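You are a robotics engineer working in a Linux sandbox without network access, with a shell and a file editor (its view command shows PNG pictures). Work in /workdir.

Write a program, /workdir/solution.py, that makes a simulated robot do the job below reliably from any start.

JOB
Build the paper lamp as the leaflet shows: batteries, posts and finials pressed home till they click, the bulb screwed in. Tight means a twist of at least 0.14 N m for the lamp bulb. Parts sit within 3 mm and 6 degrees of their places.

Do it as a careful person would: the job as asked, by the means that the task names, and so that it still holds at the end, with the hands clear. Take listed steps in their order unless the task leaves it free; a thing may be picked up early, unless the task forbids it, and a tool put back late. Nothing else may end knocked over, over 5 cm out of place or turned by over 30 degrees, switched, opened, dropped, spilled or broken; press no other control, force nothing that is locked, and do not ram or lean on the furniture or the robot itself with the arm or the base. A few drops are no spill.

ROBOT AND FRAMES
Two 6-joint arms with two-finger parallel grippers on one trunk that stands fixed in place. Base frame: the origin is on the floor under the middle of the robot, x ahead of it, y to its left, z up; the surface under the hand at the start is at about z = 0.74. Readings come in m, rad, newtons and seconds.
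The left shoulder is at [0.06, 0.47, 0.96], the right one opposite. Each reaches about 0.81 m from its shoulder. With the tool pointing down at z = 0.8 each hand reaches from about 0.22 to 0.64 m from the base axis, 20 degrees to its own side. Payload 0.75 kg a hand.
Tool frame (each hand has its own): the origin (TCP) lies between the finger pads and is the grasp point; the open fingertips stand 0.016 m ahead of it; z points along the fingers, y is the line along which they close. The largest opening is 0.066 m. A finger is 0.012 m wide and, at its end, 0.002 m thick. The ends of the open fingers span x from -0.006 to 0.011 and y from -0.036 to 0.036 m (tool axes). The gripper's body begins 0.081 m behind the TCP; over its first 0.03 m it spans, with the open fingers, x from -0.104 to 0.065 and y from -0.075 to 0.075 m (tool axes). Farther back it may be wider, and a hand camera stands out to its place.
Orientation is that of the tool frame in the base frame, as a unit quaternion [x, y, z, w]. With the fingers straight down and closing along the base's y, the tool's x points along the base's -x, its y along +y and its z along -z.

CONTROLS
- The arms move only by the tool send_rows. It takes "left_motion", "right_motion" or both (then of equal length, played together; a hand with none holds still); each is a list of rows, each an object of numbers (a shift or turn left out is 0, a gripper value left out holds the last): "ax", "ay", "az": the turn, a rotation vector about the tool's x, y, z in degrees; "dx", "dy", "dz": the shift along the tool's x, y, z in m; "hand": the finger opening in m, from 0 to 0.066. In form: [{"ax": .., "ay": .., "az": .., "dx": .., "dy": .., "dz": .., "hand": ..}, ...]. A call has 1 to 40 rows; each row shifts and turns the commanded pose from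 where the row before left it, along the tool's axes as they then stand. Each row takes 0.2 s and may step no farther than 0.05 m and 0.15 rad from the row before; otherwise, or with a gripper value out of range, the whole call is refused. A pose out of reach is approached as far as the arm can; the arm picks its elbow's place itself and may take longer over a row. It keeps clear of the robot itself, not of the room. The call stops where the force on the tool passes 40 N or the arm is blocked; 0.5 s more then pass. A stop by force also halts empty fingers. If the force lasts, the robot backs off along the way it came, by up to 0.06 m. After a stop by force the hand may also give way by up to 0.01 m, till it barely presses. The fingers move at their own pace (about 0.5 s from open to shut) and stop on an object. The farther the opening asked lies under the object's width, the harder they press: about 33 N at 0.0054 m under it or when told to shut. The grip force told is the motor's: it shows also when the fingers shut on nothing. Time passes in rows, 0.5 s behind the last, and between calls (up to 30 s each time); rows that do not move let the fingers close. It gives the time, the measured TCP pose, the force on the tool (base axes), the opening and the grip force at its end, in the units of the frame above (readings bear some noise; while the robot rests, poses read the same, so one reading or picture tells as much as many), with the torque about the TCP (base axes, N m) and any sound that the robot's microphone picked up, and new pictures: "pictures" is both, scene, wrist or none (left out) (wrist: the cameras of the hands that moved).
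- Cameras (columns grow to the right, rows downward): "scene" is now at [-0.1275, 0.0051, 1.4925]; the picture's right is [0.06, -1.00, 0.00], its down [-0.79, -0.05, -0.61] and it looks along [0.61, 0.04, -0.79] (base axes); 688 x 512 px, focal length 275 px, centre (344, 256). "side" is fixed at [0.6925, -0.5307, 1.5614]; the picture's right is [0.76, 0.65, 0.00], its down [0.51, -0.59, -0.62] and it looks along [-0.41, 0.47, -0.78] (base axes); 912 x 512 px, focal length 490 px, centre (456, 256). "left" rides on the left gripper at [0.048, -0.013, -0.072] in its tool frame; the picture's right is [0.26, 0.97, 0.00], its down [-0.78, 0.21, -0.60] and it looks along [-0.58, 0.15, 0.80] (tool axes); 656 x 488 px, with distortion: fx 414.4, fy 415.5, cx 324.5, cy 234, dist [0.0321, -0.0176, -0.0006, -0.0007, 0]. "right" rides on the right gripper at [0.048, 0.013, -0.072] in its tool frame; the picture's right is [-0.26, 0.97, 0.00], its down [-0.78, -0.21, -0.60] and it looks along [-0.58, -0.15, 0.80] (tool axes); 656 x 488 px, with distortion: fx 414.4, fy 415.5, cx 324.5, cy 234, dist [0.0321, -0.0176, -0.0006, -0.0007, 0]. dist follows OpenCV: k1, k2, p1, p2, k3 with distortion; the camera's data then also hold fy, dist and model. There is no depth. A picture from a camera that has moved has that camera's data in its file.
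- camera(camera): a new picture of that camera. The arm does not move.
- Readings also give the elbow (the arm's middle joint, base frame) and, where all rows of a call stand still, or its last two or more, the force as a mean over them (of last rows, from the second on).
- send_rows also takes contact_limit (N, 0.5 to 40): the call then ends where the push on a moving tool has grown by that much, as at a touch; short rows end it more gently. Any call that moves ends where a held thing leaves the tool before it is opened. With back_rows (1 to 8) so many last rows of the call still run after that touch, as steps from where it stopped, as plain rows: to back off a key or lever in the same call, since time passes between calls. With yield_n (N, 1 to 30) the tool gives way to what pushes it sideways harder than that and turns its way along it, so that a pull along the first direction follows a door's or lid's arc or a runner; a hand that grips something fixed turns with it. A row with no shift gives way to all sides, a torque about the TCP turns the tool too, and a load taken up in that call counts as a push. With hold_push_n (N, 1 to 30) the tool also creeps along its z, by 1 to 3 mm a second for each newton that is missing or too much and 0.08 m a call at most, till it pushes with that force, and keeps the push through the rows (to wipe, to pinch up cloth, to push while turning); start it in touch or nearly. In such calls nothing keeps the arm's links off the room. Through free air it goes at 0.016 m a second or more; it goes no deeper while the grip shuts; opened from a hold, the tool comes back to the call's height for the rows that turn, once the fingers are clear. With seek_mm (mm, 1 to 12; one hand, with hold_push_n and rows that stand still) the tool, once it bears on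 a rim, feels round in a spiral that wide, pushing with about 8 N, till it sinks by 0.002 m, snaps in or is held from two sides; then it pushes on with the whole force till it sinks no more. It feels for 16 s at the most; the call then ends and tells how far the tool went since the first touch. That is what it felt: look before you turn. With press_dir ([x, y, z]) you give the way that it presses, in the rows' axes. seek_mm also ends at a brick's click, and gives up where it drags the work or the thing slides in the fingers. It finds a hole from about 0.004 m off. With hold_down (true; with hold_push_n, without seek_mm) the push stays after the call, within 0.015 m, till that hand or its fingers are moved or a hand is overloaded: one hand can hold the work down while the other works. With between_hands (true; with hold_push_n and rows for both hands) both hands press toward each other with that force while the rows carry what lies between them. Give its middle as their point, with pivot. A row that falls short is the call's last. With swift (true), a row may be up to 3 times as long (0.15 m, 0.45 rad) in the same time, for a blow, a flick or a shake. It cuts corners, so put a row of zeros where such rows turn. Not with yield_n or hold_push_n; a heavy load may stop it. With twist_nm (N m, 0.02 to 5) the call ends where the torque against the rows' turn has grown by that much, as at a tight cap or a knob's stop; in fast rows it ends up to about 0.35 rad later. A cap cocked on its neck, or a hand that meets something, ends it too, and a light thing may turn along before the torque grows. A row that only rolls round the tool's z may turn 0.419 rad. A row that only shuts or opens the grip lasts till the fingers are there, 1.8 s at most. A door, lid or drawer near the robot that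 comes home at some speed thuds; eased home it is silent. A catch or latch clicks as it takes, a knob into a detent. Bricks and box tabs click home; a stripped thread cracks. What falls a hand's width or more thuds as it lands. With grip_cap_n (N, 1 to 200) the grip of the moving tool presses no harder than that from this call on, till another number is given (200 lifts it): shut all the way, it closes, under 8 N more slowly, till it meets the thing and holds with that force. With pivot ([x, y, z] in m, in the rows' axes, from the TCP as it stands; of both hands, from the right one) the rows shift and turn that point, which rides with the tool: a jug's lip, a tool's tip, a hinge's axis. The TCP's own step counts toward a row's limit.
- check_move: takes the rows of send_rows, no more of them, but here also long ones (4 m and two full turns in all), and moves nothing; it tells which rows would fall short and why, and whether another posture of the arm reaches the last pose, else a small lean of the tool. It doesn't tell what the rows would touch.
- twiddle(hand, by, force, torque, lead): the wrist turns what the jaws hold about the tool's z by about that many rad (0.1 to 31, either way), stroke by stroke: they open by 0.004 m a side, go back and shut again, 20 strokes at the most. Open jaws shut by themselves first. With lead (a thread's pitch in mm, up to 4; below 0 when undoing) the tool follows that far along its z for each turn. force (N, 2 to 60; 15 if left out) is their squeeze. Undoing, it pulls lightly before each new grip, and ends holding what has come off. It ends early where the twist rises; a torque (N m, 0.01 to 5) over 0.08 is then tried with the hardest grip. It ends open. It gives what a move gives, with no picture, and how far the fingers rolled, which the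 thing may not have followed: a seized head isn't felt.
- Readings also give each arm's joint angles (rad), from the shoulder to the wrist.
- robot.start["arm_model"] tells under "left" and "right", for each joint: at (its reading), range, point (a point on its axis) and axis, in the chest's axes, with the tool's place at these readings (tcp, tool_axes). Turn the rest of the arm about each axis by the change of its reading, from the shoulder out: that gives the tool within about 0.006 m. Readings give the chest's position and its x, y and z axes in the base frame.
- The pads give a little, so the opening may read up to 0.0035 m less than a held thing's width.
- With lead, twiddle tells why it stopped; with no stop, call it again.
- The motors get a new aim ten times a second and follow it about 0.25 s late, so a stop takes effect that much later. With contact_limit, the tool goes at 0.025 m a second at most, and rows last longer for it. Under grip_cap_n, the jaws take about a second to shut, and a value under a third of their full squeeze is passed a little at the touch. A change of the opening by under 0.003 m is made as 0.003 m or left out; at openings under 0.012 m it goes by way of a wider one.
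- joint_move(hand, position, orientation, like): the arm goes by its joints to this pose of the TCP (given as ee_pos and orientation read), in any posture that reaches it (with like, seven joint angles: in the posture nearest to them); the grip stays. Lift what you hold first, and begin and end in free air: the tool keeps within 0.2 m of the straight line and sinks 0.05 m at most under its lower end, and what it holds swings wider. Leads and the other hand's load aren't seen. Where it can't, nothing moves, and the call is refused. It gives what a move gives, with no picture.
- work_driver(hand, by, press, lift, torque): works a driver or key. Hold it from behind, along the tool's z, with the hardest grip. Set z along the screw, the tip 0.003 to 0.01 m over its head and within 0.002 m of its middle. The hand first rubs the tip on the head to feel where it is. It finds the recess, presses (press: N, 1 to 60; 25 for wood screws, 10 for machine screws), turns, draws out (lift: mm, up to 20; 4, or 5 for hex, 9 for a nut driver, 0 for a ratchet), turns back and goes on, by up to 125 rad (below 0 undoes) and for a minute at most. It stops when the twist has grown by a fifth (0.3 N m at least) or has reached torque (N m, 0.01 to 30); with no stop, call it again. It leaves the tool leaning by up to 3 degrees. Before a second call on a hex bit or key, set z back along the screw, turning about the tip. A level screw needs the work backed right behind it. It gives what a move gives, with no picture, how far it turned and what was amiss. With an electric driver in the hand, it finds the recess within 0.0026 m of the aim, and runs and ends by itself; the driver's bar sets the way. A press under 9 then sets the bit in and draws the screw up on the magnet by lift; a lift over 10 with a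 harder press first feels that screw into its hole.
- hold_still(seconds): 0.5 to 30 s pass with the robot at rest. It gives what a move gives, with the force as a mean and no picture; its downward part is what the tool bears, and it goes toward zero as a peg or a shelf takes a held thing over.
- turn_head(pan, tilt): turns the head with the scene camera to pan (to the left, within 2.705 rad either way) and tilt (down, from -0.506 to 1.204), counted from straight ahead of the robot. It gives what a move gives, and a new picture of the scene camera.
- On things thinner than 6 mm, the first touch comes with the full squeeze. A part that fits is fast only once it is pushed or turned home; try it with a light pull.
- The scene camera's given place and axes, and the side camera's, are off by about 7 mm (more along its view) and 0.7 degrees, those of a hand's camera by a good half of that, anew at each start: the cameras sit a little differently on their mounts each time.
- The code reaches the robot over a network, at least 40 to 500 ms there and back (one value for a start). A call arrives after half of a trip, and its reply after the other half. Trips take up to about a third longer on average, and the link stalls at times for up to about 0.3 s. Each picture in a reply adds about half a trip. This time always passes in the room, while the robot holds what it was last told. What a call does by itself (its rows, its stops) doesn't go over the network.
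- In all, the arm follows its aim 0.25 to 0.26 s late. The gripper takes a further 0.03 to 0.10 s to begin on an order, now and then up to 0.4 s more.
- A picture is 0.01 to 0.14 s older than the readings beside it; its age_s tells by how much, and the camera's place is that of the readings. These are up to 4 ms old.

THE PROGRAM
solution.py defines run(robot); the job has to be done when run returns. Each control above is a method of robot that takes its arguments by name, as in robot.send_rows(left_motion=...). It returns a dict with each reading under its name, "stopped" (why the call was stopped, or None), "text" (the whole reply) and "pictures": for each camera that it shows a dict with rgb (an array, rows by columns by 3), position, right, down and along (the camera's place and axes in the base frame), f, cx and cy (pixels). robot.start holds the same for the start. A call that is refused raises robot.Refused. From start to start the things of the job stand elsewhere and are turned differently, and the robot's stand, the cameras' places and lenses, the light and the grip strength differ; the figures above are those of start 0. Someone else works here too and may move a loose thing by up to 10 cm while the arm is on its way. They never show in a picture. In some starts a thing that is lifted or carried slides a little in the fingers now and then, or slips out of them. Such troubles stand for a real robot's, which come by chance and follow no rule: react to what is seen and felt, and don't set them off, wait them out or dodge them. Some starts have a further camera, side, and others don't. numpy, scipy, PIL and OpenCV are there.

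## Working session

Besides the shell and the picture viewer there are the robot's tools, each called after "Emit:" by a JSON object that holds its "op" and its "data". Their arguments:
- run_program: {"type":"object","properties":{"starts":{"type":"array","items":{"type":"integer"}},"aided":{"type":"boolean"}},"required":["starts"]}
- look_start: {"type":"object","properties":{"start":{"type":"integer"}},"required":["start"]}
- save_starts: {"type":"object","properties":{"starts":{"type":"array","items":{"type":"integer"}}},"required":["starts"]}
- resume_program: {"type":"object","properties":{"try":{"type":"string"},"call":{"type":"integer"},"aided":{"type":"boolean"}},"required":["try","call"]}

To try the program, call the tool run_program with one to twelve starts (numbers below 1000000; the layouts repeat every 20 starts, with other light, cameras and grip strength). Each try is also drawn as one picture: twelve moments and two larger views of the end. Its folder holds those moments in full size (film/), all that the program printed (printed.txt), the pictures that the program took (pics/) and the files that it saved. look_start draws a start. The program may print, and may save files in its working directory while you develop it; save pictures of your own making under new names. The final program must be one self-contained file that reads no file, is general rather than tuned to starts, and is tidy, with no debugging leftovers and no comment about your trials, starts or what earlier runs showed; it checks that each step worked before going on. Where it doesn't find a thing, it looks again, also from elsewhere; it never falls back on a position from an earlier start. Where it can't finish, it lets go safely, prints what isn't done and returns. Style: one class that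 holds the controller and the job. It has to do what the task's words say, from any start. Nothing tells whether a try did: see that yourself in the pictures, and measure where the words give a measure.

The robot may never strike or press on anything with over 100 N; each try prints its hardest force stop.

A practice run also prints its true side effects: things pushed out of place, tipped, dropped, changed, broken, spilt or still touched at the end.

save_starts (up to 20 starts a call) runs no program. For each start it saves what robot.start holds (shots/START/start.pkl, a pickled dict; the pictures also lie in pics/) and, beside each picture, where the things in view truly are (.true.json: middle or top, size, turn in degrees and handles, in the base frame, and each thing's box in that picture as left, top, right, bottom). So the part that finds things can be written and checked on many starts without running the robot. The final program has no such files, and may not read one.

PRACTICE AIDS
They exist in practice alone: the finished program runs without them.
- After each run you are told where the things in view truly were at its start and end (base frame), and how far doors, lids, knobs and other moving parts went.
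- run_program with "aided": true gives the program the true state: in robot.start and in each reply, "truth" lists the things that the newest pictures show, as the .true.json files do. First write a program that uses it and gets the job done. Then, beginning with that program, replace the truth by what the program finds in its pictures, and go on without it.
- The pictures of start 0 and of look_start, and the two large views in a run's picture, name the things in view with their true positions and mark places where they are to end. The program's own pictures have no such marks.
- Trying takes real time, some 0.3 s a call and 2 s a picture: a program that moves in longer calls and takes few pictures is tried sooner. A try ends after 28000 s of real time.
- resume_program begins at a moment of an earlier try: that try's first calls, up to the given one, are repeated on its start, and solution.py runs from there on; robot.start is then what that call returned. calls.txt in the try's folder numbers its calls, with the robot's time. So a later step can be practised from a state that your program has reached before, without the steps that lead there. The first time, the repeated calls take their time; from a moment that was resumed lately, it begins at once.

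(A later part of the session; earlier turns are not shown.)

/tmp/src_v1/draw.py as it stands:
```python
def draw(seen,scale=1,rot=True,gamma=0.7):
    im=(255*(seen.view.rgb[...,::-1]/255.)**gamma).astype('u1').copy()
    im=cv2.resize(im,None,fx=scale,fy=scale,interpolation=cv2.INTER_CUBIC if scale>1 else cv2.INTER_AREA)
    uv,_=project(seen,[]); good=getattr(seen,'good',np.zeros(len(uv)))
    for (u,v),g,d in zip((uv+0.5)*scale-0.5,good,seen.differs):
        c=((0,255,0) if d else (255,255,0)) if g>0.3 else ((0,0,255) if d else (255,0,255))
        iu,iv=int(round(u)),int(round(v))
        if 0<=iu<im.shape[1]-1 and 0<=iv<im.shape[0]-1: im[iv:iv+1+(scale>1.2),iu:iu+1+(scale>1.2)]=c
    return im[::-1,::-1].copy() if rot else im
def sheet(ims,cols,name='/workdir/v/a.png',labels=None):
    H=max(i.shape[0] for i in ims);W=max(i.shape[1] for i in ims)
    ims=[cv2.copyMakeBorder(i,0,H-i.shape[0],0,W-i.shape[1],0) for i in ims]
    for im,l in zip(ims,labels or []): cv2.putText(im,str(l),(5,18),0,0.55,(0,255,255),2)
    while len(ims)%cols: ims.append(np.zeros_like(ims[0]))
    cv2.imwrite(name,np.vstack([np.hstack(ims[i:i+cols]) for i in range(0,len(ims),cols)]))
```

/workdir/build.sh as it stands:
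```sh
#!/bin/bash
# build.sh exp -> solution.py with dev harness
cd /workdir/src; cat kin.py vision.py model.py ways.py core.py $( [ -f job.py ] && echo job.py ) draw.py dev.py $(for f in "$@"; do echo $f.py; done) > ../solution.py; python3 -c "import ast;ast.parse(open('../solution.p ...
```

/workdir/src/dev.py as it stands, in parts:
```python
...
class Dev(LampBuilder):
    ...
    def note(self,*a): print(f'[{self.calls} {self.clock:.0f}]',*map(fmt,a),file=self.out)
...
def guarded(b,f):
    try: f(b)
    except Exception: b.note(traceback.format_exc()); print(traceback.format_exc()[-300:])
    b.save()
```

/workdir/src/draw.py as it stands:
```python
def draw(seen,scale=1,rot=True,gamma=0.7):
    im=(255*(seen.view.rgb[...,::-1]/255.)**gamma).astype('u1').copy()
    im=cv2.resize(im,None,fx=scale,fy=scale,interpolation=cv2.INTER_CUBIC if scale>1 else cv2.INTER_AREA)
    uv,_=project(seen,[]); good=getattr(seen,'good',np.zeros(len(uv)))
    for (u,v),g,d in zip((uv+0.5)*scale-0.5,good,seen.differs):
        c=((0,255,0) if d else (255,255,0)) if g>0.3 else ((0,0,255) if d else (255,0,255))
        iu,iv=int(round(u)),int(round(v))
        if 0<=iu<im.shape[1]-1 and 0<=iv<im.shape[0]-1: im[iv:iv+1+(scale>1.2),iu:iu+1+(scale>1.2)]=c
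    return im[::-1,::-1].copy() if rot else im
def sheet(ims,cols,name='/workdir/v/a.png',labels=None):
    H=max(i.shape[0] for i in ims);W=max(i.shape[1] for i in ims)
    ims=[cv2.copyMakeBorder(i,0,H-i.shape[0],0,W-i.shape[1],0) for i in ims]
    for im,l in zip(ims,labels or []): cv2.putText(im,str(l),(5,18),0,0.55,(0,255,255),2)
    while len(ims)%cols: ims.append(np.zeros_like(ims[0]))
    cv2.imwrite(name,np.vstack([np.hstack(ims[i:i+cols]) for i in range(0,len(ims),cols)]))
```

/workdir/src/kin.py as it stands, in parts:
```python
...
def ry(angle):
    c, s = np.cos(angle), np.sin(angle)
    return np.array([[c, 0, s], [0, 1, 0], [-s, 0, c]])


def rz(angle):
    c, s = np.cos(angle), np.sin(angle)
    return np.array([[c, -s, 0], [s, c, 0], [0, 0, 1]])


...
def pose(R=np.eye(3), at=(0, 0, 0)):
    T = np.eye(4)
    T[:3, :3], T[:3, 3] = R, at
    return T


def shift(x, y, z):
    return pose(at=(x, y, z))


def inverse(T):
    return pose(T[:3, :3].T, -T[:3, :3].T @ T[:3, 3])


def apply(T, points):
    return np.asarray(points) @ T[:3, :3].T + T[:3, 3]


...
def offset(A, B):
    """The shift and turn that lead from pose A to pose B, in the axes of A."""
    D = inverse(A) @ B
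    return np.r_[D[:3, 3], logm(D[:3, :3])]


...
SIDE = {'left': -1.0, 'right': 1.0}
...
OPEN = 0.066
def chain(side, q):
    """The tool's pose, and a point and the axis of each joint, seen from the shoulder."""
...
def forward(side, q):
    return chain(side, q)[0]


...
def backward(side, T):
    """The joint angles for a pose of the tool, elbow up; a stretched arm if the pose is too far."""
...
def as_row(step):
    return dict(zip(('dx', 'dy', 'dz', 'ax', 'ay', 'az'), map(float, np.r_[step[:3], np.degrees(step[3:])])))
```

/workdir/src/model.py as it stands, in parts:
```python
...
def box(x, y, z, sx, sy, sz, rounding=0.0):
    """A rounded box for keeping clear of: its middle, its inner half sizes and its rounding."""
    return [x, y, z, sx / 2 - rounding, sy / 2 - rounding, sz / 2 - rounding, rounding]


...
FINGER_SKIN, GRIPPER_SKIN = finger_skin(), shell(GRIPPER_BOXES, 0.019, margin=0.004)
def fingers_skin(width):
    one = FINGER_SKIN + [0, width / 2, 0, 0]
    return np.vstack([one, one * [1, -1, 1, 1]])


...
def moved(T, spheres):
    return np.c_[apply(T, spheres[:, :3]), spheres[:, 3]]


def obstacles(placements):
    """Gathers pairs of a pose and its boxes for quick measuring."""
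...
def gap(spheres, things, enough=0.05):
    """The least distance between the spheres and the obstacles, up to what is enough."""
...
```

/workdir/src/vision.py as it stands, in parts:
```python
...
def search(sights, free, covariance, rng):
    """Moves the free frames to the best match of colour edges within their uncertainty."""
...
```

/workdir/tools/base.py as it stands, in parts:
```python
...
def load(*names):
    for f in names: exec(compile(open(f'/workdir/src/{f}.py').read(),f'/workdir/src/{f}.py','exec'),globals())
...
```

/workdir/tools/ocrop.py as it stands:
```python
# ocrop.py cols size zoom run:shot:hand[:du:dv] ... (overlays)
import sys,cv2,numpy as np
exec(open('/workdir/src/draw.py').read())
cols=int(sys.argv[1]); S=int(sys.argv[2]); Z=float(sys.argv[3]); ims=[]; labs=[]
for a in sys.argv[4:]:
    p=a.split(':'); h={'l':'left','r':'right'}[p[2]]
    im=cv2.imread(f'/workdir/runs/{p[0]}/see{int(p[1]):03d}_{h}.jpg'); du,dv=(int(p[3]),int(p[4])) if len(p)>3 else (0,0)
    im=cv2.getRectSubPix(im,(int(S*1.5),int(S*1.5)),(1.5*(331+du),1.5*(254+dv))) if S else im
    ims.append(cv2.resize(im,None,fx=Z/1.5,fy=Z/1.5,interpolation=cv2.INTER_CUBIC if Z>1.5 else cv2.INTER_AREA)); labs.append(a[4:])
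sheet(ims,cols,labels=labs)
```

```bash
cd /workdir && sed -n '/CHECKPOINT survey/,$p' runs/011_start5/dev.txt | grep -E "TRUTH after|stroke|regrip|cpu|TAKE" | cut -c1-200; for k in 0 2 7; do echo == $k; sed -n '/CHECKPOINT survey/,$p' runs/011_start$k/dev.txt | grep -v "^ " | cut -c1-200 | tail -$([ $k = 7 ] && echo 58 || echo 12); done
```

```text
[45 92] TAKE bulb [-0.1551 -0.0602  0.0005] right z [ 0.5454 -0.1461 -0.8253] at [ 0.0011 -0.0003  0.0473] flip False seat 4.182
[75 145] TRUTH after lamp bulb [0.489, 0.0, 0.824] -45.0 0 w 0.0385
[79 151] regrip right 21 [-0.1241  0.4631 -0.8776]
[88 173] stroke 22 [-10.0, -20.1, 9.6] [0.36, 0.01, 0.16] tool [-0.3753  0.1156  0.0324] lag [ -5.6299  24.2897 -49.1833  18.6482  32.0292 -15.5597]
[89 173] TRUTH after lamp bulb [0.489, -0.001, 0.822] -166.0 0 w 0.0387
[101 197] stroke 21 [-8.4, -18.2, 4.1] [0.4, -0.09, 0.22] tool [-0.4646 -0.0198  0.0153] lag [ -5.1438 -11.9764  23.7153  15.8435 -25.7084  -8.1312]
[102 197] TRUTH after lamp bulb [0.489, -0.001, 0.821] 75.0 0 w 0.0387
[112 218] stroke 22 [-12.4, -21.4, 7.7] [0.39, -0.05, 0.22] tool [-0.447   0.0564  0.0047] lag [ -6.1316   5.0468 -11.9719  22.8157   8.8934 -18.476 ]
[113 218] TRUTH after lamp bulb [0.489, -0.002, 0.82] -43.0 0 w 0.0386
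[123 239] stroke 22 [-13.5, -23.1, 7.0] [0.4, -0.09, 0.17] tool [-0.4395  0.0255  0.0561] lag [ -5.8343   3.8114  -7.4379  18.4649  -0.2769 -12.9471]
[124 239] TRUTH after lamp bulb [0.488, -0.002, 0.819] -164.0 0 w 0.0387
[136 263] stroke 22 [-15.9, -22.9, 7.6] [0.26, 0.0, 0.18] tool [-0.306   0.0717 -0.0348] lag [ -7.6332  16.7938 -35.4599  25.2216  20.5912 -26.7004]
[137 263] TRUTH after lamp bulb [0.488, -0.004, 0.818] 78.0 0 w 0.0387
[148 285] stroke 22 [-15.6, -24.9, 10.6] [0.28, 0.0, 0.2] tool [-0.3328  0.0754 -0.0445] lag [ -6.2707  27.2952 -51.7105  21.1049  37.6441 -26.9847]
[149 285] TRUTH after lamp bulb [0.487, -0.005, 0.817] -41.0 0 w 0.0387
[159 307] stroke 22 [-11.9, -21.4, 6.6] [0.43, -0.25, 0.24] tool [-0.5365 -0.1269  0.033 ] lag [ -4.5903   6.7483 -11.3578  17.5151   0.7065 -16.3765]
[160 307] TRUTH after lamp bulb [0.487, -0.005, 0.816] -162.0 0 w 0.0387
[172 330] stroke 22 [-15.8, -25.2, 7.6] [0.32, -0.01, 0.23] tool [-0.384   0.0755 -0.0476] lag [ -7.9832  19.785  -42.6937  25.9628  30.6912 -30.5152]
[173 330] TRUTH after lamp bulb [0.486, -0.006, 0.815] 80.0 0 w 0.0385
[184 348] cpu 21.58 real 708.3 MB 162
== 0
[45 89] TAKE battery [-0.1213 -0.004   0.0071] right z [ 0.7566 -0.2027 -0.6216] at [-0.0019  0.0005  0.0466] flip False seat 1.845
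[46 100] REPLY right None right hand out of reach, approached as far as the arm can: row 28 (row 28: the arm would meet the robot's body; short by 0.006 m and 0.0 rad)
[47 100] see 15 right [-0.5  0.9 -0.3 -0.3 -1.2 -0.9] [  0.75 434.96] battery [ 0.84 70.76] [ 0.1 -0.4  0.1 -7.  -3.1 -0.6]
[48 103] REPLY right None right hand out of reach, approached as far as the arm can: row 5 (row 5: the arm would meet the robot's body; short by 0.009 m and 0.0 rad)
[49 103] see 16 right [ 0.1  0.1 -0.  -0.2  0.1 -0.1] [  0.8  400.31] battery [ 0.87 73.6 ] [  0.3  -0.    0.1  -2.  -11.5   0.3]
[50 106] REPLY right None right hand out of reach, approached as far as the arm can: row 7 (row 7: the arm would meet the robot's body; short by 0.005 m and 0.0 rad)
[52 110] at part right [ 1.7825  0.9788 57.6298]
[53 112] closed 0
[53 112] Traceback (most recent call last):
<run_path>.Trouble: the jaws missed the battery

[53 112] cpu 15.11 real 140.4 MB 156
== 2
[77 137] misfit post [-0.3 -0.6  0.3] [ -9.  11. -13.]
[82 142] see 23 left [-0.1  0.   0.   0.  -0.1 -0.2] right [-0.1 -0.1 -0.4 -0.2 -0.4 -0.9] [  0.84 988.34] post [  0.96 358.72] [  1.6   1.   -0.5   3.5 -12.4 -51.8]
[82 142] misfit post [ 0.8 -0.1  0.8] [ -3.   0. -67.]
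[82 142] CHECKPOINT post0 call 82
[82 142] TAKE post [-0.1549  0.2151  0.001 ] left z [ 0.7833  0.     -0.6216] at [0.0031 0.     0.0475] flip True seat 3.905
[85 162] REPLY left None left hand out of reach, approached as far as the arm can: row 4 (row 4: the arm would meet the robot's body; short by 0.027 m and 0.122 rad)
[86 162] see 24 left [-0.2 -0.5  0.1  1.2 -0.6  0.4] [  0.61 234.59] post [0. 0.] [-0.  -0.  -0.   0.2 -0.1  0.1]
[86 162] NOT THERE
[86 162] Traceback (most recent call last):
<run_path>.Trouble: the post is not where it was

[86 162] cpu 20.75 real 265.2 MB 163
== 7
[68 118] misfit post [-0.9 -1.8 19.1] [-7. -0.  7.]
[69 120] misfit post [-0.4  0.1 11.3] [4. 1. 1.]
[69 120] misfit post [-0.4  0.1 11.3] [4. 1. 1.]
[71 120] see 20 left [ 0.  -0.1  0.3 -0.4 -0.2 -0.2] right [-0.1 -0.1 -0.1 -0.1  0.  -0.4] [  0.77 738.66] post [ 0.65 76.98] [ 0.  -0.2 -0.  -3.2 -0.1  0.2]
[71 120] misfit post [-0.1  0.5 10.7] [2. 1. 3.]
[71 120] misfit post [-0.1  0.5 10.7] [2. 1. 3.]
[74 122] see 21 left [-0.  -0.   0.2 -0.2 -0.1 -0.2] right [ 0.1 -0.1  0.  -0.   0.3 -0.2] [  0.75 718.15] post [ 0.46 62.  ] [ 0.1 -0.5 -0.1 -8.4 -0.8 -0.3]
[75 125] REPLY right None heard: snap
[75 125] pressed 12 [-0.5, -4.5, 20.3] [-0.32, -0.26, -0.05] True
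[78 126] see 22 left [ 0.  -0.2  0.   0.1 -0.1 -0.1] right [-0.2 -0.1  0.   0.1 -0.1 -0.1] [  0.77 715.48] post [ 0.62 60.5 ] [ 0.1  0.2 -0.1  0.5 -1.5 -0.2]
[78 126] misfit post [-0.5 -1.  -0.8] [-21.  12. -12.]
[83 132] see 23 left [-0.  -0.2 -0.   0.1 -0.1  0.1] right [-0.1 -0.1 -0.1 -0.2 -0.2 -0.3] [   0.81 1072.07] post [  0.86 318.14] [  1.6  -0.2  -0.2  -6.4 -10.9 -66.1]
[83 132] misfit post [ 0.8 -1.5  0. ] [-27.   2. -80.]
[83 132] CHECKPOINT post0 call 83
[83 132] TAKE post [-0.155   0.3451  0.001 ] left z [-0.7174  0.     -0.6967] at [-0.0029  0.      0.0472] flip True seat 4.139
[88 155] see 24 left [-0.  -1.3 -0.8  2.8 -1.2  2.6] [  0.65 274.35] post [  0.73 114.35] [-0.   0.1  0.   0.9 -0.3 -4.1]
[90 157] see 25 left [-0.1 -0.2 -0.1  0.3 -0.8  0.4] [  0.53 192.46] post [  0.36 104.16] [ 0.  -0.   0.   0.1  0.3  1.7]
[91 159] at part left [-0.0519 -1.1907  0.1211]
[92 160] closed 0.0192
[94 162] see 26 left [ 0.   0.1  0.  -0.3  0.  -0.1] [  0.62 154.94] post [ 0.58 81.61] [  0.1   0.8   0.1  14.2 -10.  -14.7]
[94 162] STEP seat left 1.985
[97 174] no observer
[99 174] see 27 left [ 0.9 -0.6  0.2  1.4  3.3  1.8] right [-0.2  0.4  0.  -0.8  0.3 -1.1] [   0.76 1005.13] post [ 0.67 69.52] [-0.1  0.   0.2  0.3  1.3 -2.3]
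[102 176] see 28 left [ 0.3  0.1  0.1 -0.2  0.7 -0.4] right [-0.1  0.1 -0.   0.   0.1 -0.2] [  0.77 971.1 ] post [ 0.7  71.82] [ 0.   0.   0.  -0.  -0.1 -0.9]
[102 176] misfit post [-2.3  1.9 23.4] [-0.  4.  3.]
[106 181] misfit post [ 0.6 -0.3 21.4] [-2. -5.  5.]
[107 183] misfit post [-0.5  3.  17.4] [  7.   7. -11.]
[107 183] misfit post [-0.5  3.  17.4] [  7.   7. -11.]
[108 185] pressed 5 [2.4, 0.9, 9.8] [-0.13, -0.27, -0.29] False
[111 186] see 29 left [ 0.2 -0.1  0.1  0.3  0.7 -0.3] right [-0.1  0.  -0.   0.1  0.1 -0.2] [  0.75 949.59] post [ 0.41 63.19] [-0.1  0.  -0.1 -0.3  1.3  0.2]
[111 186] misfit post [-0.7  6.1 17.3] [14. 11. -7.]
[111 186] RETRY
[114 188] see 30 left [ 0.1  0.  -0.  -0.1  0.3 -0.2] right [-0.1  0.  -0.  -0.   0.2 -0.1] [  0.76 973.54] post [ 0.49 64.89] [-0.1  0.   0.  -0.7  0.1  0.1]
[117 190] see 31 left [ 0.  -0.1 -0.   0.1  0.1 -0.3] right [-0.1  0.  -0.  -0.   0.1 -0.1] [  0.76 964.39] post [ 0.51 64.18] [-0.   0.  -0.  -0.8 -0.3  0. ]
[117 190] misfit post [ 1.2  4.2 25.9] [ 3. -1. -3.]
[121 195] misfit post [-0.   0.1 19. ] [ 1. -4.  2.]
[122 197] misfit post [-0.9 -0.1 15.7] [ 4.  1. -3.]
[122 197] misfit post [-0.9 -0.1 15.7] [ 4.  1. -3.]
[123 198] pressed 5 [5.7, -5.1, 5.9] [0.07, -0.13, 0.25] False
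[126 199] see 32 left [ 0.1 -0.1 -0.   0.2  0.2  0.1] right [-0.1  0.  -0.   0.   0.  -0.1] [  0.76 912.98] post [ 0.71 55.06] [-2.9 -0.1 -0.2 -1.8 62.  -2.2]
[126 199] misfit post [-0.3  0.6  8.1] [ 4. 40.  4.]
[126 199] misfit post [-0.3  0.6  8.1] [ 4. 40.  4.]
[129 202] see 33 left [-0.  -0.1 -0.   0.  -0.1  0.1] right [-0.   0.  -0.  -0.1  0.1 -0.2] [  0.76 900.17] post [ 0.69 52.75] [-0.   0.   0.  -0.7 -2.  -1.5]
[130 204] REPLY left None heard: snap
[130 204] pressed 12 [-1.6, 8.1, 19.8] [-0.13, -0.35, -0.4] True
[133 206] see 34 left [ 0.1 -0.1 -0.   0.  -0.   0.1] right [-0.   0.  -0.  -0.   0.1 -0.1] [  0.73 891.75] post [ 0.16 50.57] [-0.2 -0.  -0.1 -0.6 16.1 -0.6]
[135 206] see 35 left [ 0.  -0.   0.  -0.1 -0.   0.2] right [-0.  -0.  -0.  -0.   0.1 -0. ] [  0.75 895.46] post [ 0.47 54.31] [-3.1  0.1  1.3 -1.4 82.6 -1.9]
[135 206] misfit post [-2.3  1.6  0.5] [ 8. 71.  7.]
[140 212] see 36 left [ 0.1 -0.1  0.2  0.9  1.  -0.9] right [-0.  -0.  -0.1 -0.2 -0.  -0.1] [   0.79 1144.69] post [ 0.78 58.13] [  0.1   2.6  -0.1  -4.7 -44.9  -8.2]
[140 212] misfit post [-2.4  1.1  1. ] [ 1. 22.  1.]
[140 212] CHECKPOINT post1 call 140
[140 212] TAKE post [-0.155   0.2151  0.001 ] left z [ 0.7833  0.     -0.6216] at [0.0031 0.     0.0475] flip True seat 4.141
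[143 222] see 37 left [-0.1 -2.1  0.3  1.1 -0.2 -0.2] [  0.79 365.87] post [0. 0.] [ 0.  -0.  -0.  -0.4  0.1 -0.2]
[143 222] NOT THERE
[143 222] Traceback (most recent call last):
<run_path>.Trouble: the post is not where it was

[143 222] cpu 27.31 real 433.1 MB 185
```

```bash
cd /workdir && cat tools/base.py | head -30; cat > tools/lagfit.py <<'E'
import sys,pickle,glob
exec(open('/workdir/tools/base.py').read())
for run in sys.argv[1:]:
    L=[e for e in pickle.load(open(f'/workdir/runs/{run}/log.pkl','rb')) if 'rows' in e]
    for h in ('left','right'):
        print(run,h); prev=None
        for e in L:
            if e['h']!=h: continue
            dq=e['q']-e['q0']; lag=e['aim0']-e['q']
            if np.abs(dq).max()<0.003: continue
            print(f"{e['r']['clock']:5.0f} n{len(e['rows']):3d}",' | '.join(f'{a*1e3:6.0f} {b*1e3:5.1f}' for a,b in zip(dq,lag)), f"q {e['q'][1]:.2f} {e['q'][2]:.2f}")
E
python3 tools/lagfit.py 011_start7 | awk 'NR<62' | tail -48
```

```text
import pickle,sys,time,json,glob
def load(*names):
    for f in names: exec(compile(open(f'/workdir/src/{f}.py').read(),f'/workdir/src/{f}.py','exec'),globals())
load('kin','vision','model','ways')
np.set_printoptions(precision=4,suppress=True,linewidth=200)
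HANDS=('left','right')
exec(open('/workdir/src/draw.py').read())
def picture_file(run,call):
    cams=[int(l.split()[0]) for l in open(f'/workdir/runs/{run}/calls.txt') if l.split()[-1]=='camera']
    files=sorted(f for f in glob.glob(f'/workdir/runs/{run}/pics/*.png') if '/000_' not in f)
    files.sort(key=lambda f:int(f.split('/')[-1].split('_')[0]))
    return files[cams.index(call)-len(cams)]
  111 n 34   -164  -1.0 |   1377  10.9 |   -468   5.5 |   1414   0.8 |  -1036  -5.6 |   2178  -5.2 q 0.89 1.27
  155 n 46   -289  -0.1 |   -322 -27.2 |    489  11.3 |  -1185 -11.7 |    995   1.7 |  -2421   6.1 q 0.58 1.76
  157 n  4     19   1.0 |      0  11.4 |     91   9.9 |     -1 -10.7 |    -86  -4.0 |      7  10.0 q 0.58 1.85
  159 n  3      9  -2.0 |      3  13.1 |     42   9.3 |     12  -6.9 |    -46  -1.6 |     -7   3.0 q 0.58 1.89
  160 n  1      1  -2.5 |      2  10.8 |     -0   9.5 |      1  -7.5 |      1  -2.6 |     -3   6.0 q 0.58 1.89
  162 n  8     -3   0.4 |    -86 -26.5 |      2  -4.3 |     -8  -6.5 |     86   4.9 |     16  12.9 q 0.50 1.90
  172 n 40    633  -1.7 |    250  15.3 |   -542  -6.0 |  -1231   5.8 |   -715   0.2 |  -1739  -9.4 q 0.75 1.35
  173 n  1      1   4.5 |     16  15.4 |    -15 -15.3 |     14   3.0 |     -8   0.2 |     -7  -1.6 q 0.76 1.34
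  174 n  1     -0   2.8 |      0  -4.0 |     -6  -3.1 |      7  -7.2 |      7  -3.2 |    -10   5.4 q 0.77 1.33
  176 n  2     -4   2.7 |     11  12.0 |     15   2.8 |    -28   2.7 |    -16  -1.5 |     38  -5.4 q 0.78 1.33
  178 n  2     -3   2.4 |     -7 -22.8 |     17   4.1 |     -4   0.2 |    -12   0.5 |      5   0.6 q 0.78 1.34
  179 n  2      2   5.7 |     12   5.9 |     -2   7.7 |     -0  -2.3 |     10   0.2 |      2   4.6 q 0.80 1.34
  180 n  2      1   5.6 |     -8 -33.5 |      8   3.2 |     -9   4.5 |    -17   1.1 |     12  -3.4 q 0.79 1.35
  181 n  2      0   5.4 |     -3 -32.2 |    -10  -3.3 |     19  -2.2 |     17   0.7 |    -19   1.7 q 0.79 1.34
  183 n  5      1   0.6 |      7  17.7 |      9   6.2 |    -31  -5.0 |    -24  -1.1 |     28  12.4 q 0.79 1.34
  185 n  6     -1   5.2 |     -1  22.6 |      3  13.5 |     -2  28.5 |     -4  -2.4 |     11  -6.3 q 0.79 1.35
  188 n  2     -3   2.5 |    -23 -31.4 |      5 -10.5 |     17   2.1 |      6   7.5 |    -24  -3.4 q 0.78 1.34
  190 n  2     -4   0.6 |     -8 -26.9 |     13   8.8 |      6  -4.9 |      4   2.2 |     -9   3.5 q 0.77 1.34
  192 n  2     -4  -1.0 |      4  12.8 |     15   7.3 |    -20  -7.2 |    -11  -4.1 |     27   1.6 q 0.78 1.34
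  193 n  2     -1  -2.2 |      5   9.6 |     -2  -3.8 |      4  -1.6 |      2   3.0 |     -9  -3.3 q 0.79 1.34
  194 n  2     -1  -2.2 |     -1 -31.2 |      2   7.0 |     -9   0.8 |     -1  -4.9 |      7  -3.2 q 0.79 1.34
  195 n  2     -1  -1.1 |     -0 -33.7 |     -5  -1.7 |     14   1.0 |      0  -5.1 |     -9  -6.0 q 0.79 1.34
  197 n  4     -2   3.7 |      4  15.1 |      8   6.9 |    -17  -9.5 |    -12  -2.3 |     16   8.9 q 0.79 1.35
  198 n  6     -3   2.5 |      6  14.2 |      3  14.8 |     20   9.7 |     -3  -0.8 |     -2  -1.0 q 0.80 1.35
  199 n  1     -0  -0.4 |      0 -15.0 |     -1   5.0 |      2  -3.9 |     -0  -0.4 |     -5   2.0 q 0.80 1.35
  202 n  3    -16   1.3 |     14   9.2 |    -23  -3.7 |     63  -0.2 |     -7  -4.0 |    -69   0.4 q 0.82 1.31
  204 n  6    -10   9.5 |     -5  50.9 |      4  24.7 |     30  36.3 |     -5   1.8 |    -12   9.4 q 0.82 1.30
  208 n  1     -4   3.6 |     -7  -7.8 |      9  -5.0 |      3  -5.3 |     -2   1.3 |     -4   1.4 q 0.82 1.30
  212 n  5     41   4.0 |   -102 -31.3 |     84   8.0 |     10   3.8 |     40   3.5 |      8   5.2 q 0.72 1.38
  222 n 44    498 -40.5 |   -297 -154.0 |    575 524.2 |      5 -551.8 |     38  44.0 |    644 481.2 q 0.43 1.94
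011_start7 right
    6 n  7    249  -0.1 |   -569  -8.4 |     65   9.0 |     -1   5.5 |    274   3.9 |   -100  -4.0 q -0.47 1.75
   44 n  8    293  -1.1 |    724   4.0 |   -204  -4.5 |    -42  11.2 |   -253 -10.3 |    -62 -10.5 q 0.25 1.55
   45 n  1      1  -2.5 |      4  -0.4 |     -6   1.4 |     -0  11.5 |     -1  -9.0 |     -4  -6.5 q 0.25 1.54
   47 n  1      2  -2.5 |      5  -1.1 |     -7   2.7 |     -1  11.6 |      5 -10.1 |      2  -6.5 q 0.25 1.54
   49 n  1      2  -2.1 |      5  -1.1 |     -7   2.7 |     -0  10.8 |      5 -10.1 |      2  -6.5 q 0.25 1.54
   54 n 17   -607  -2.1 |    377   9.9 |    -48  14.4 |   1105  13.8 |    -57  -8.7 |   -488 -13.7 q 0.62 1.50
   60 n 18    561   0.0 |   -101  11.0 |   -140   0.4 |   -982  10.1 |   -376  -4.3 |   1426  -1.6 q 0.52 1.36
   62 n  5    -22  -5.8 |   -356 -24.1 |    438   6.1 |    580  18.1 |   -145  -1.3 |     -8  -2.6 q 0.17 1.80
   66 n 11   -553   1.6 |   -294  -8.7 |     31   4.5 |   -133   2.4 |    906   1.5 |   -569  -1.7 q -0.13 1.83
   68 n  6     71   3.7 |    194  12.4 |    -25  -8.1 |   -133   2.2 |   -489  -7.5 |    346   4.6 q 0.07 1.81
   71 n  6   -565   0.4 |   -139 -18.6 |    212   7.4 |    363   0.0 |    143  -2.7 |   -423   2.8 q -0.07 2.02
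   75 n 14    822  -0.5 |   -397  -0.1 |   -256 -16.8 |   -768   2.6 |    274   4.2 |   -211  -7.2 q -0.47 1.76
   84 n 28    325   5.6 |   1252   6.0 |   -388  -5.6 |    924  19.3 |  -1183  -1.2 |  -1670  -8.9 q 0.78 1.37
   86 n  4     23   5.5 |     61   5.0 |    -86  -8.2 |    -55  28.6 |      3   6.4 |     68 -13.7 q 0.85 1.29
   88 n  3      8   7.6 |     53   2.7 |    -69  -8.3 |    -18  15.1 |     11  -0.1 |     22  -4.7 q 0.90 1.22
   89 n  2      8   1.5 |     -0 -37.4 |    -12   3.5 |    -13  28.1 |    -14  -0.8 |     19 -14.4 q 0.90 1.21
   90 n  2     -5  -2.8 |     -0 -39.4 |     -0  15.6 |      4  29.8 |     14   0.8 |     -8 -22.0 q 0.90 1.21
```

```bash
cd /workdir && python3 tools/ocrop.py 2 0 0.7 011_start7:37:l 011_start2:24:l 011_start7:31:l 011_start0:16:r
```

```text
(no output)
```

View /workdir/v/a.png

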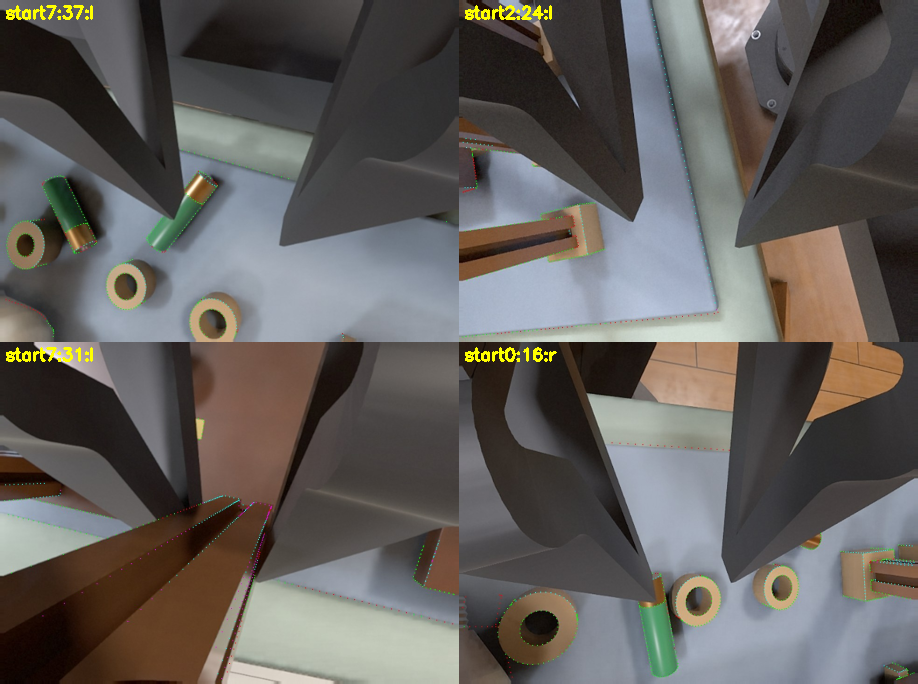

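```bash
cd /workdir && cat > /tmp/a.py <<'E'
exec(open('/workdir/tools/base.py').read())
for run,n in (('011_start7',1),('011_start2',1),('011_start0',7)):
    L=[e for e in pickle.load(open(f'/workdir/runs/{run}/log.pkl','rb')) if 'rows' in e]
    for e in L[-n:][:2]:
        h=e['h']; sh=np.array([0.06,-SIDE[h]*0.47,0.96]); T,pts,_=chain(SIDE[h],e['q'])
        print(run,h,len(e['rows']),[l for l in e['r']['text'].split('\n') if not l.startswith(('right_','left_','chest','head'))],'\n q',e['q'],'aim',e['aim0'],'\n tcp',T[:3,3]+sh,'z',T[:3,2],'x',T[:3,0],'elbow',pts[2]+sh,'wrist',pts[3]+sh)
E
python3 /tmp/a.py; tail -5 runs/011_start7/calls.txt | cut -c1-200
```

```text
011_start7 left 44 ['clock: 221.8', "left joints allow a turn about the tool's z of: [1.92, -4.014]"] 
 q [ 1.4784  0.4271  1.9447 -0.8595  0.8891 -0.988 ] aim [ 1.4379  0.273   2.4688 -1.4112  0.9332 -0.5068] 
 tcp [0.2141 0.08   0.832 ] z [ 0.5926 -0.02   -0.8053] x [0.8038 0.0804 0.5895] elbow [0.0765 0.2919 1.2082] wrist [0.0958 0.084  0.9928]
011_start2 left 65 ['clock: 162.5', "left hand out of reach, approached as far as the arm can: row 4 (row 4: the arm would meet the robot's body; short by 0.027 m and 0.122 rad)", "left joints allow a turn about the tool's z of: [1.396, 0.0]"] 
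 q [ 1.2376  0.1229  2.4915 -0.6642  1.0553 -0.213 ] aim [ 1.268   0.32    2.4106 -1.5369  0.8355 -0.5191] 
 tcp [0.2196 0.3363 0.8372] z [ 0.3943  0.5005 -0.7707] x [0.2276 0.7593 0.6096] elbow [0.0915 0.379  1.2504] wrist [0.1409 0.2363 0.9911]
011_start0 right 13 ['clock: 89.2', "right joints allow a turn about the tool's z of: [2.618, -3.316]"] 
 q [ 0.7416 -0.4766  1.762  -0.0023  1.633   0.407 ] aim [ 0.7507 -0.481   1.7433 -0.009   1.6436  0.4112] 
 tcp [ 0.243  -0.303   1.1438] z [ 0.1648  0.1478 -0.9752] x [-0.9276 -0.3127 -0.2041] elbow [-0.0022 -0.5269  1.2541] wrist [ 0.2101 -0.3325  1.3386]
011_start0 right 33 ['clock: 100.2', "right hand out of reach, approached as far as the arm can: row 28 (row 28: the arm would meet the robot's body; short by 0.006 m and 0.0 rad)", "right joints allow a turn about the tool's z of: [4.014, 0.0]"] 
 q [ 1.2854  0.4971  1.8677 -1.1256  0.561  -0.935 ] aim [ 1.2895  0.5966  1.8807 -1.263   0.517  -0.7605] 
 tcp [ 0.2905 -0.0249  0.8285] z [ 0.5819  0.2776 -0.7644] x [ 0.8079 -0.089   0.5826] elbow [ 0.1151 -0.2821  1.1951] wrist [ 0.1743 -0.0803  0.9811]
139 212.4 s camera
140 212.7 s camera
141 220.4 s send_rows
142 221.8 s send_rows
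143 222.1 s camera
```

View /workdir/runs/011_start7/film.png

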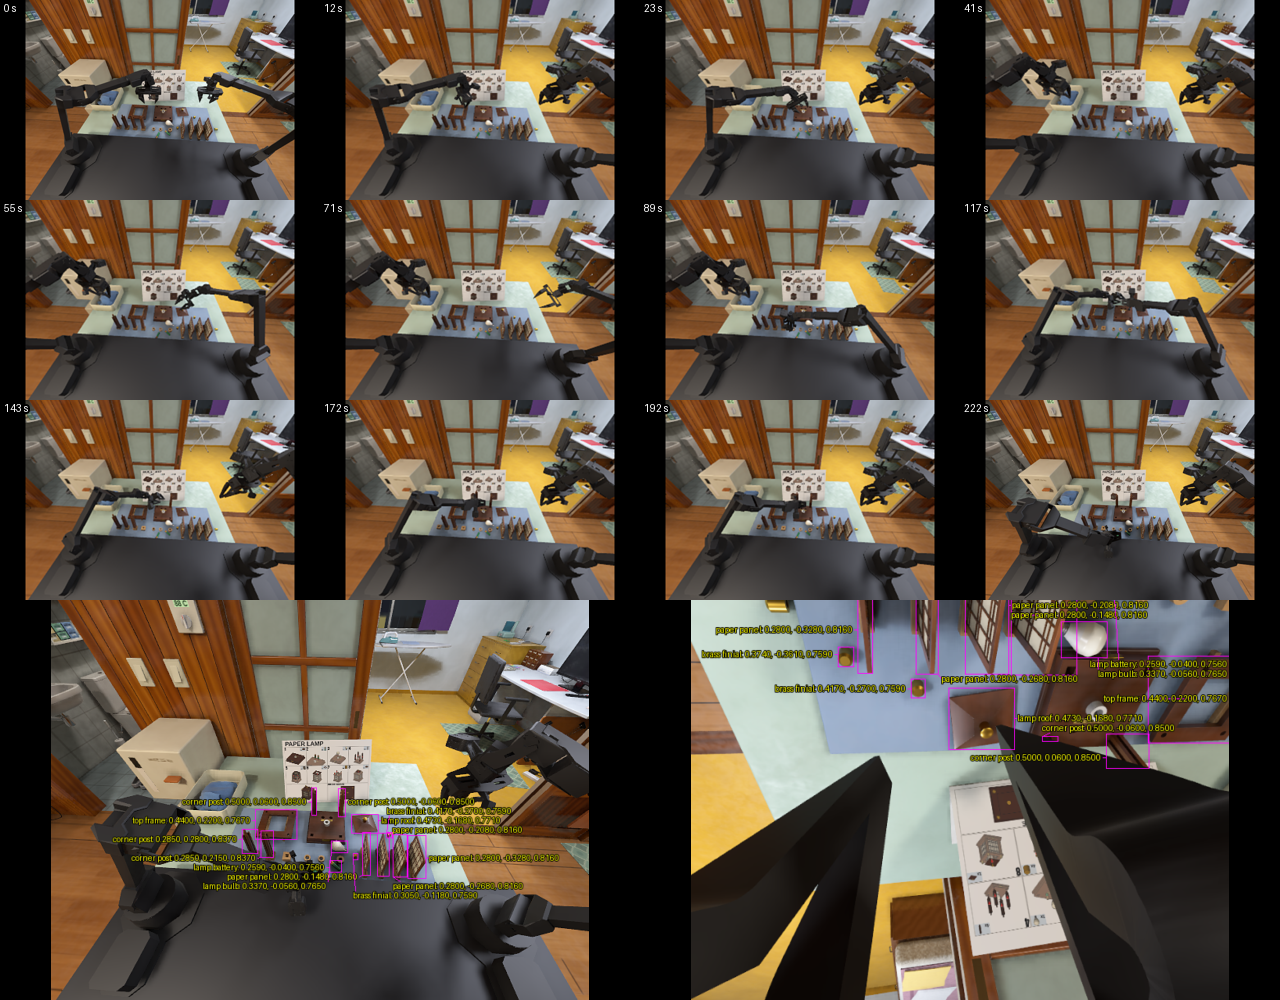

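```bash
cd /workdir && cat > src/exp9.py <<'E'
def exp(b):
    rng=np.random.default_rng(1); out=[]
    for arm in b.arms:
      n=0
      while n<220:
        R=rz(rng.uniform(-1.5,1.5))@ry(np.pi-rng.uniform(0.1,1.3))@rz(rng.uniform(0,7))
        p=np.array([rng.uniform(0.2,0.4),-arm.side*rng.uniform(-0.1,0.42),0.76]); T=inverse(arm.shoulder)@pose(R,p)
        qs=[backward(arm.side,shift(0,0,z)@T) for z in (0.2,0.1,0)]
        if min(map(slack,qs))<0.05 or np.ptp(qs,axis=0).max()>1.2: continue
        poses=[forward(arm.side,q) for q in np.linspace(arm.joints,qs[0],9)]+[shift(0,0,z)@T for z in np.arange(0.19,-0.001,-0.01)]
        rows=[as_row(offset(A,B)) for A,B in zip(poses,poses[1:])]
        try: r=b.robot.check_move(**{arm.name+'_motion':rows})
        except Exception as e: b.note(e); n+=1; continue
        out.append((arm.name,[arm.shoulder@x for x in poses[1:]],r['text'])); n+=1
        if n<6: b.note(r['text'])
    pickle.dump(out,open('body.pkl','wb'))
def run(robot): guarded(Dev(robot),exp)
E
./build.sh exp9
```

```text
(no output)
```

Emit:
{"op": "run_program", "data": {"starts": [0]}}

```text
start 0: the program ran to its end; ended at 166 s after 440 calls; force stops 0; side effects: none; picture: runs/012_start0/film.png
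truly, at the start (base frame, m): paper panel middle [0.33, -0.148, 0.816], turned 0.0 degrees; paper panel middle [0.33, -0.208, 0.816], turned 0.0 degrees; paper panel middle [0.33, -0.268, 0.816], turned 0.0 degrees; paper panel middle [0.33, -0.328, 0.816], turned 0.0 degrees; top frame middle [0.49, 0.22, 0.767], turned -90.0 degrees; lamp roof middle [0.5, -0.19, 0.771], turned -90.0 degrees; lamp battery middle [0.3, 0.079, 0.756], turned -19.0 degrees; lamp battery middle [0.344, -0.008, 0.756], turned -82.0 degrees; lamp bulb middle [0.352, -0.09, 0.765], turned 142.0 degrees; corner post middle [0.335, 0.15, 0.837], turned -90.0 degrees; brass finial middle [0.443, -0.284, 0.759], turned 18.0 degrees; corner post middle [0.335, 0.215, 0.837], turned -90.0 degrees; brass finial middle [0.578, -0.193, 0.759], turned 75.0 degrees; corner post middle [0.335, 0.28, 0.837], turned -90.0 degrees; brass finial middle [0.411, -0.154, 0.759], turned -73.0 degrees; corner post middle [0.335, 0.345, 0.837], turned -90.0 degrees
truly, at the end (base frame, m): paper panel middle [0.33, -0.148, 0.816], turned 0.0 degrees; paper panel middle [0.33, -0.208, 0.816], turned 0.0 degrees; paper panel middle [0.33, -0.268, 0.816], turned 0.0 degrees; paper panel middle [0.33, -0.328, 0.816], turned 0.0 degrees; top frame middle [0.49, 0.22, 0.767], turned -90.0 degrees; lamp roof middle [0.5, -0.19, 0.771], turned -90.0 degrees; lamp battery middle [0.3, 0.079, 0.756], turned -19.0 degrees; lamp battery middle [0.344, -0.008, 0.756], turned -82.0 degrees; lamp bulb middle [0.352, -0.09, 0.765], turned 142.0 degrees; corner post middle [0.335, 0.15, 0.837], turned -90.0 degrees; brass finial middle [0.443, -0.284, 0.759], turned 18.0 degrees; corner post middle [0.335, 0.215,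 0.837], turned -90.0 degrees; brass finial middle [0.578, -0.193, 0.759], turned 75.0 degrees; corner post middle [0.335, 0.28, 0.837], turned -90.0 degrees; brass finial middle [0.411, -0.154, 0.759], turned -73.0 degrees; corner post middle [0.335, 0.345, 0.837], turned -90.0 degrees
```

```bash
cd /workdir && cut -c1-600 runs/012_start0/dev.txt | head -20
```

```text
[0 0] every row is in reach
[0 0] left hand would fall short: row 17, 18, 19, 20, 21, 22, 23, 24, 25, 26, 27, 28 (row 17: the arm would meet the robot's body; short by 0.007 m and 0.0 rad; no clear posture reaches the last pose from here)
[0 0] every row is in reach
[0 0] left hand would fall short: row 28 (row 28: the arm would meet the robot's body; short by 0.005 m and 0.0 rad; no clear posture reaches the last pose from here; it does with the tool turned by [-0.209, 0.14, -0.07] rad about the base axes)
[0 0] every row is in reach
[0 0] right hand would fall short: row 17, 18, 19, 20, 21, 22, 23, 24, 25, 26, 27, 28 (row 17: the arm would meet the robot's body; short by 0.006 m and 0.0 rad; no clear posture reaches the last pose from here)
[0 0] every row is in reach
[0 0] every row is in reach
[0 0] right hand would fall short: row 20, 21, 22, 23, 24, 25, 26, 27, 28 (row 20: the arm would meet the robot's body; short by 0.009 m and 0.0 rad; no clear posture reaches the last pose from here)
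[0 0] right hand would fall short: row 20, 21, 22, 23, 24, 25, 26, 27, 28 (row 20: the arm would meet the robot's body; short by 0.005 m and 0.0 rad; no clear posture reaches the last pose from here)
[0 0] cpu 2.523 real 284.4 MB 104
```

```bash
cd /workdir && cat > tools/body.py <<'E'
exec(open('/workdir/tools/base.py').read())
import re
from scipy.optimize import minimize
D=pickle.load(open('/workdir/runs/012_start0/body.pkl','rb')); B=[];ok=[]
for h,P,t in D:
    m=re.search(r"\(row (\d+): (.*?); short by ([\d.]+) m",t)
    if not m: ok.append(P[-1]); continue
    k=int(m[1])
    if "robot's body" not in m[2] or k<10: print(h,k,m[2],P[k-1][:3,3]); continue
    B.append(shift(0,0,float(m[3]))@P[k-1])
print(len(B),len(ok))
skin=np.vstack([GRIPPER_SKIN,fingers_skin(OPEN)])
def g(T,x): return gap(moved(T,skin),obstacles([(pose(),[box(x[0]-0.5,0,x[1]-0.5,1,2,1)])]),0.2)
f=lambda x: np.array([g(T,x) for T in B])
r=minimize(lambda x:np.abs(f(x)-x[2]).mean(),[0.19,0.82,0.01],method='Nelder-Mead'); x=r.x; print(x,np.percentile(f(x),[0,5,25,50,75,95,100]),np.percentile([g(T,x) for T in ok],[0,2,5,10,25]))
# which part of the hand is nearest
rows=[]
for T in B:
    d=[gap(moved(T,s[None]),obstacles([(pose(),[box(x[0]-0.5,0,x[1]-0.5,1,2,1)])]),0.2) for s in skin[::2]]
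    s=skin[::2][np.argmin(d)]; rows.append(np.r_[min(d),s,apply(T,s[:3])])
rows=np.array(rows); print((rows[np.argsort(rows[:,0])]*1e3).round(0)[np.r_[0:12,len(rows)//2:len(rows)//2+6,-14:0]])
E
python3 tools/body.py
```

```text
right 8 the arm would meet the other arm [0.3001 0.0694 0.96  ]
right 8 the arm would meet the other arm [0.3042 0.0751 0.96  ]
188 250
[0.1676 0.816  0.0113] [-0.015  -0.0026  0.0059  0.0109  0.0138  0.018   0.0348] [-0.0099 -0.0024  0.0065  0.0122  0.0261]
[[ -15.   58.  -18.  -88.   12.  164. -120.  813.]
 [  -9.   34.   56. -114.    4.  162.  -11.  795.]
 [  -8.   58.  -18.  -88.   12.  167. -347.  820.]
 [  -6.  -30.  -75. -114.    4.  165.   92.  784.]
 [  -6.  -10.   10. -210.   29.  174.  264.  838.]
 [  -5.   34.  -75.  -80.    4.  166. -189.  813.]
 [  -4.  -30.   75.  -97.    4.  167.  -19.  813.]
 [  -4.  -98.  -15. -130.   12.  176. -354.  809.]
 [  -2.   58.  -18.  -88.   12.  176.   -3.  821.]
 [  -0.   34.  -75.  -80.    4.  165.  306.  820.]
 [   0.   34.  -75.  -80.    4.  171.  -88.  817.]
 [   1.   58.  -18.  -88.   12.  180. -329.  795.]
 [  13.  -98.  -15. -100.   12.  114. -267.  841.]
 [  13.  -98.  -15. -100.   12.  141. -229.  841.]
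 [  14.  -98.  -15. -100.   12.  157. -198.  841.]
 [  14.   58.  -18.  -88.   12.  113.  -37.  842.]
 [  14.  -14.   75.  -80.    4.  167.  -13.  834.]
 [  14.   18.   75.  -80.    4.  120. -268.  834.]
 [  24.  -22.   37.  -37.    0.  188. -192.  829.]
 [  26.   32.  -36.  -50.    0.  190.  121.  830.]
 [  27.  -10.  -35.   -7.    0.  191.  344.  830.]
 [  28.  -22.   37.  -37.    0.  194.  -60.  825.]
 [  28.  -30.  -75.  -80.    4.  166.  464.  848.]
 [  30.  -98.  -15. -100.   12.  140. -300.  858.]
 [  31.   24.   37.  -37.    0.  194.  -94.  833.]
 [  32.  -30.  -75.  -80.    4.  144.  333.  852.]
 [  32.  -22.  -37.  -37.    0.  196.  328.  829.]
 [  32.  -30.   75.  -97.    4.  147.  273.  852.]
 [  33.  -22.   37.  -37.    0.  195.  -39.  834.]
 [  34.  -22.   37.  -37.    0.  183. -320.  846.]
 [  35.  -30.  -75.  -80.    4.  133. -314.  855.]
 [  39.  -22.   37.  -37.    0.  205.  361.  827.]]
```

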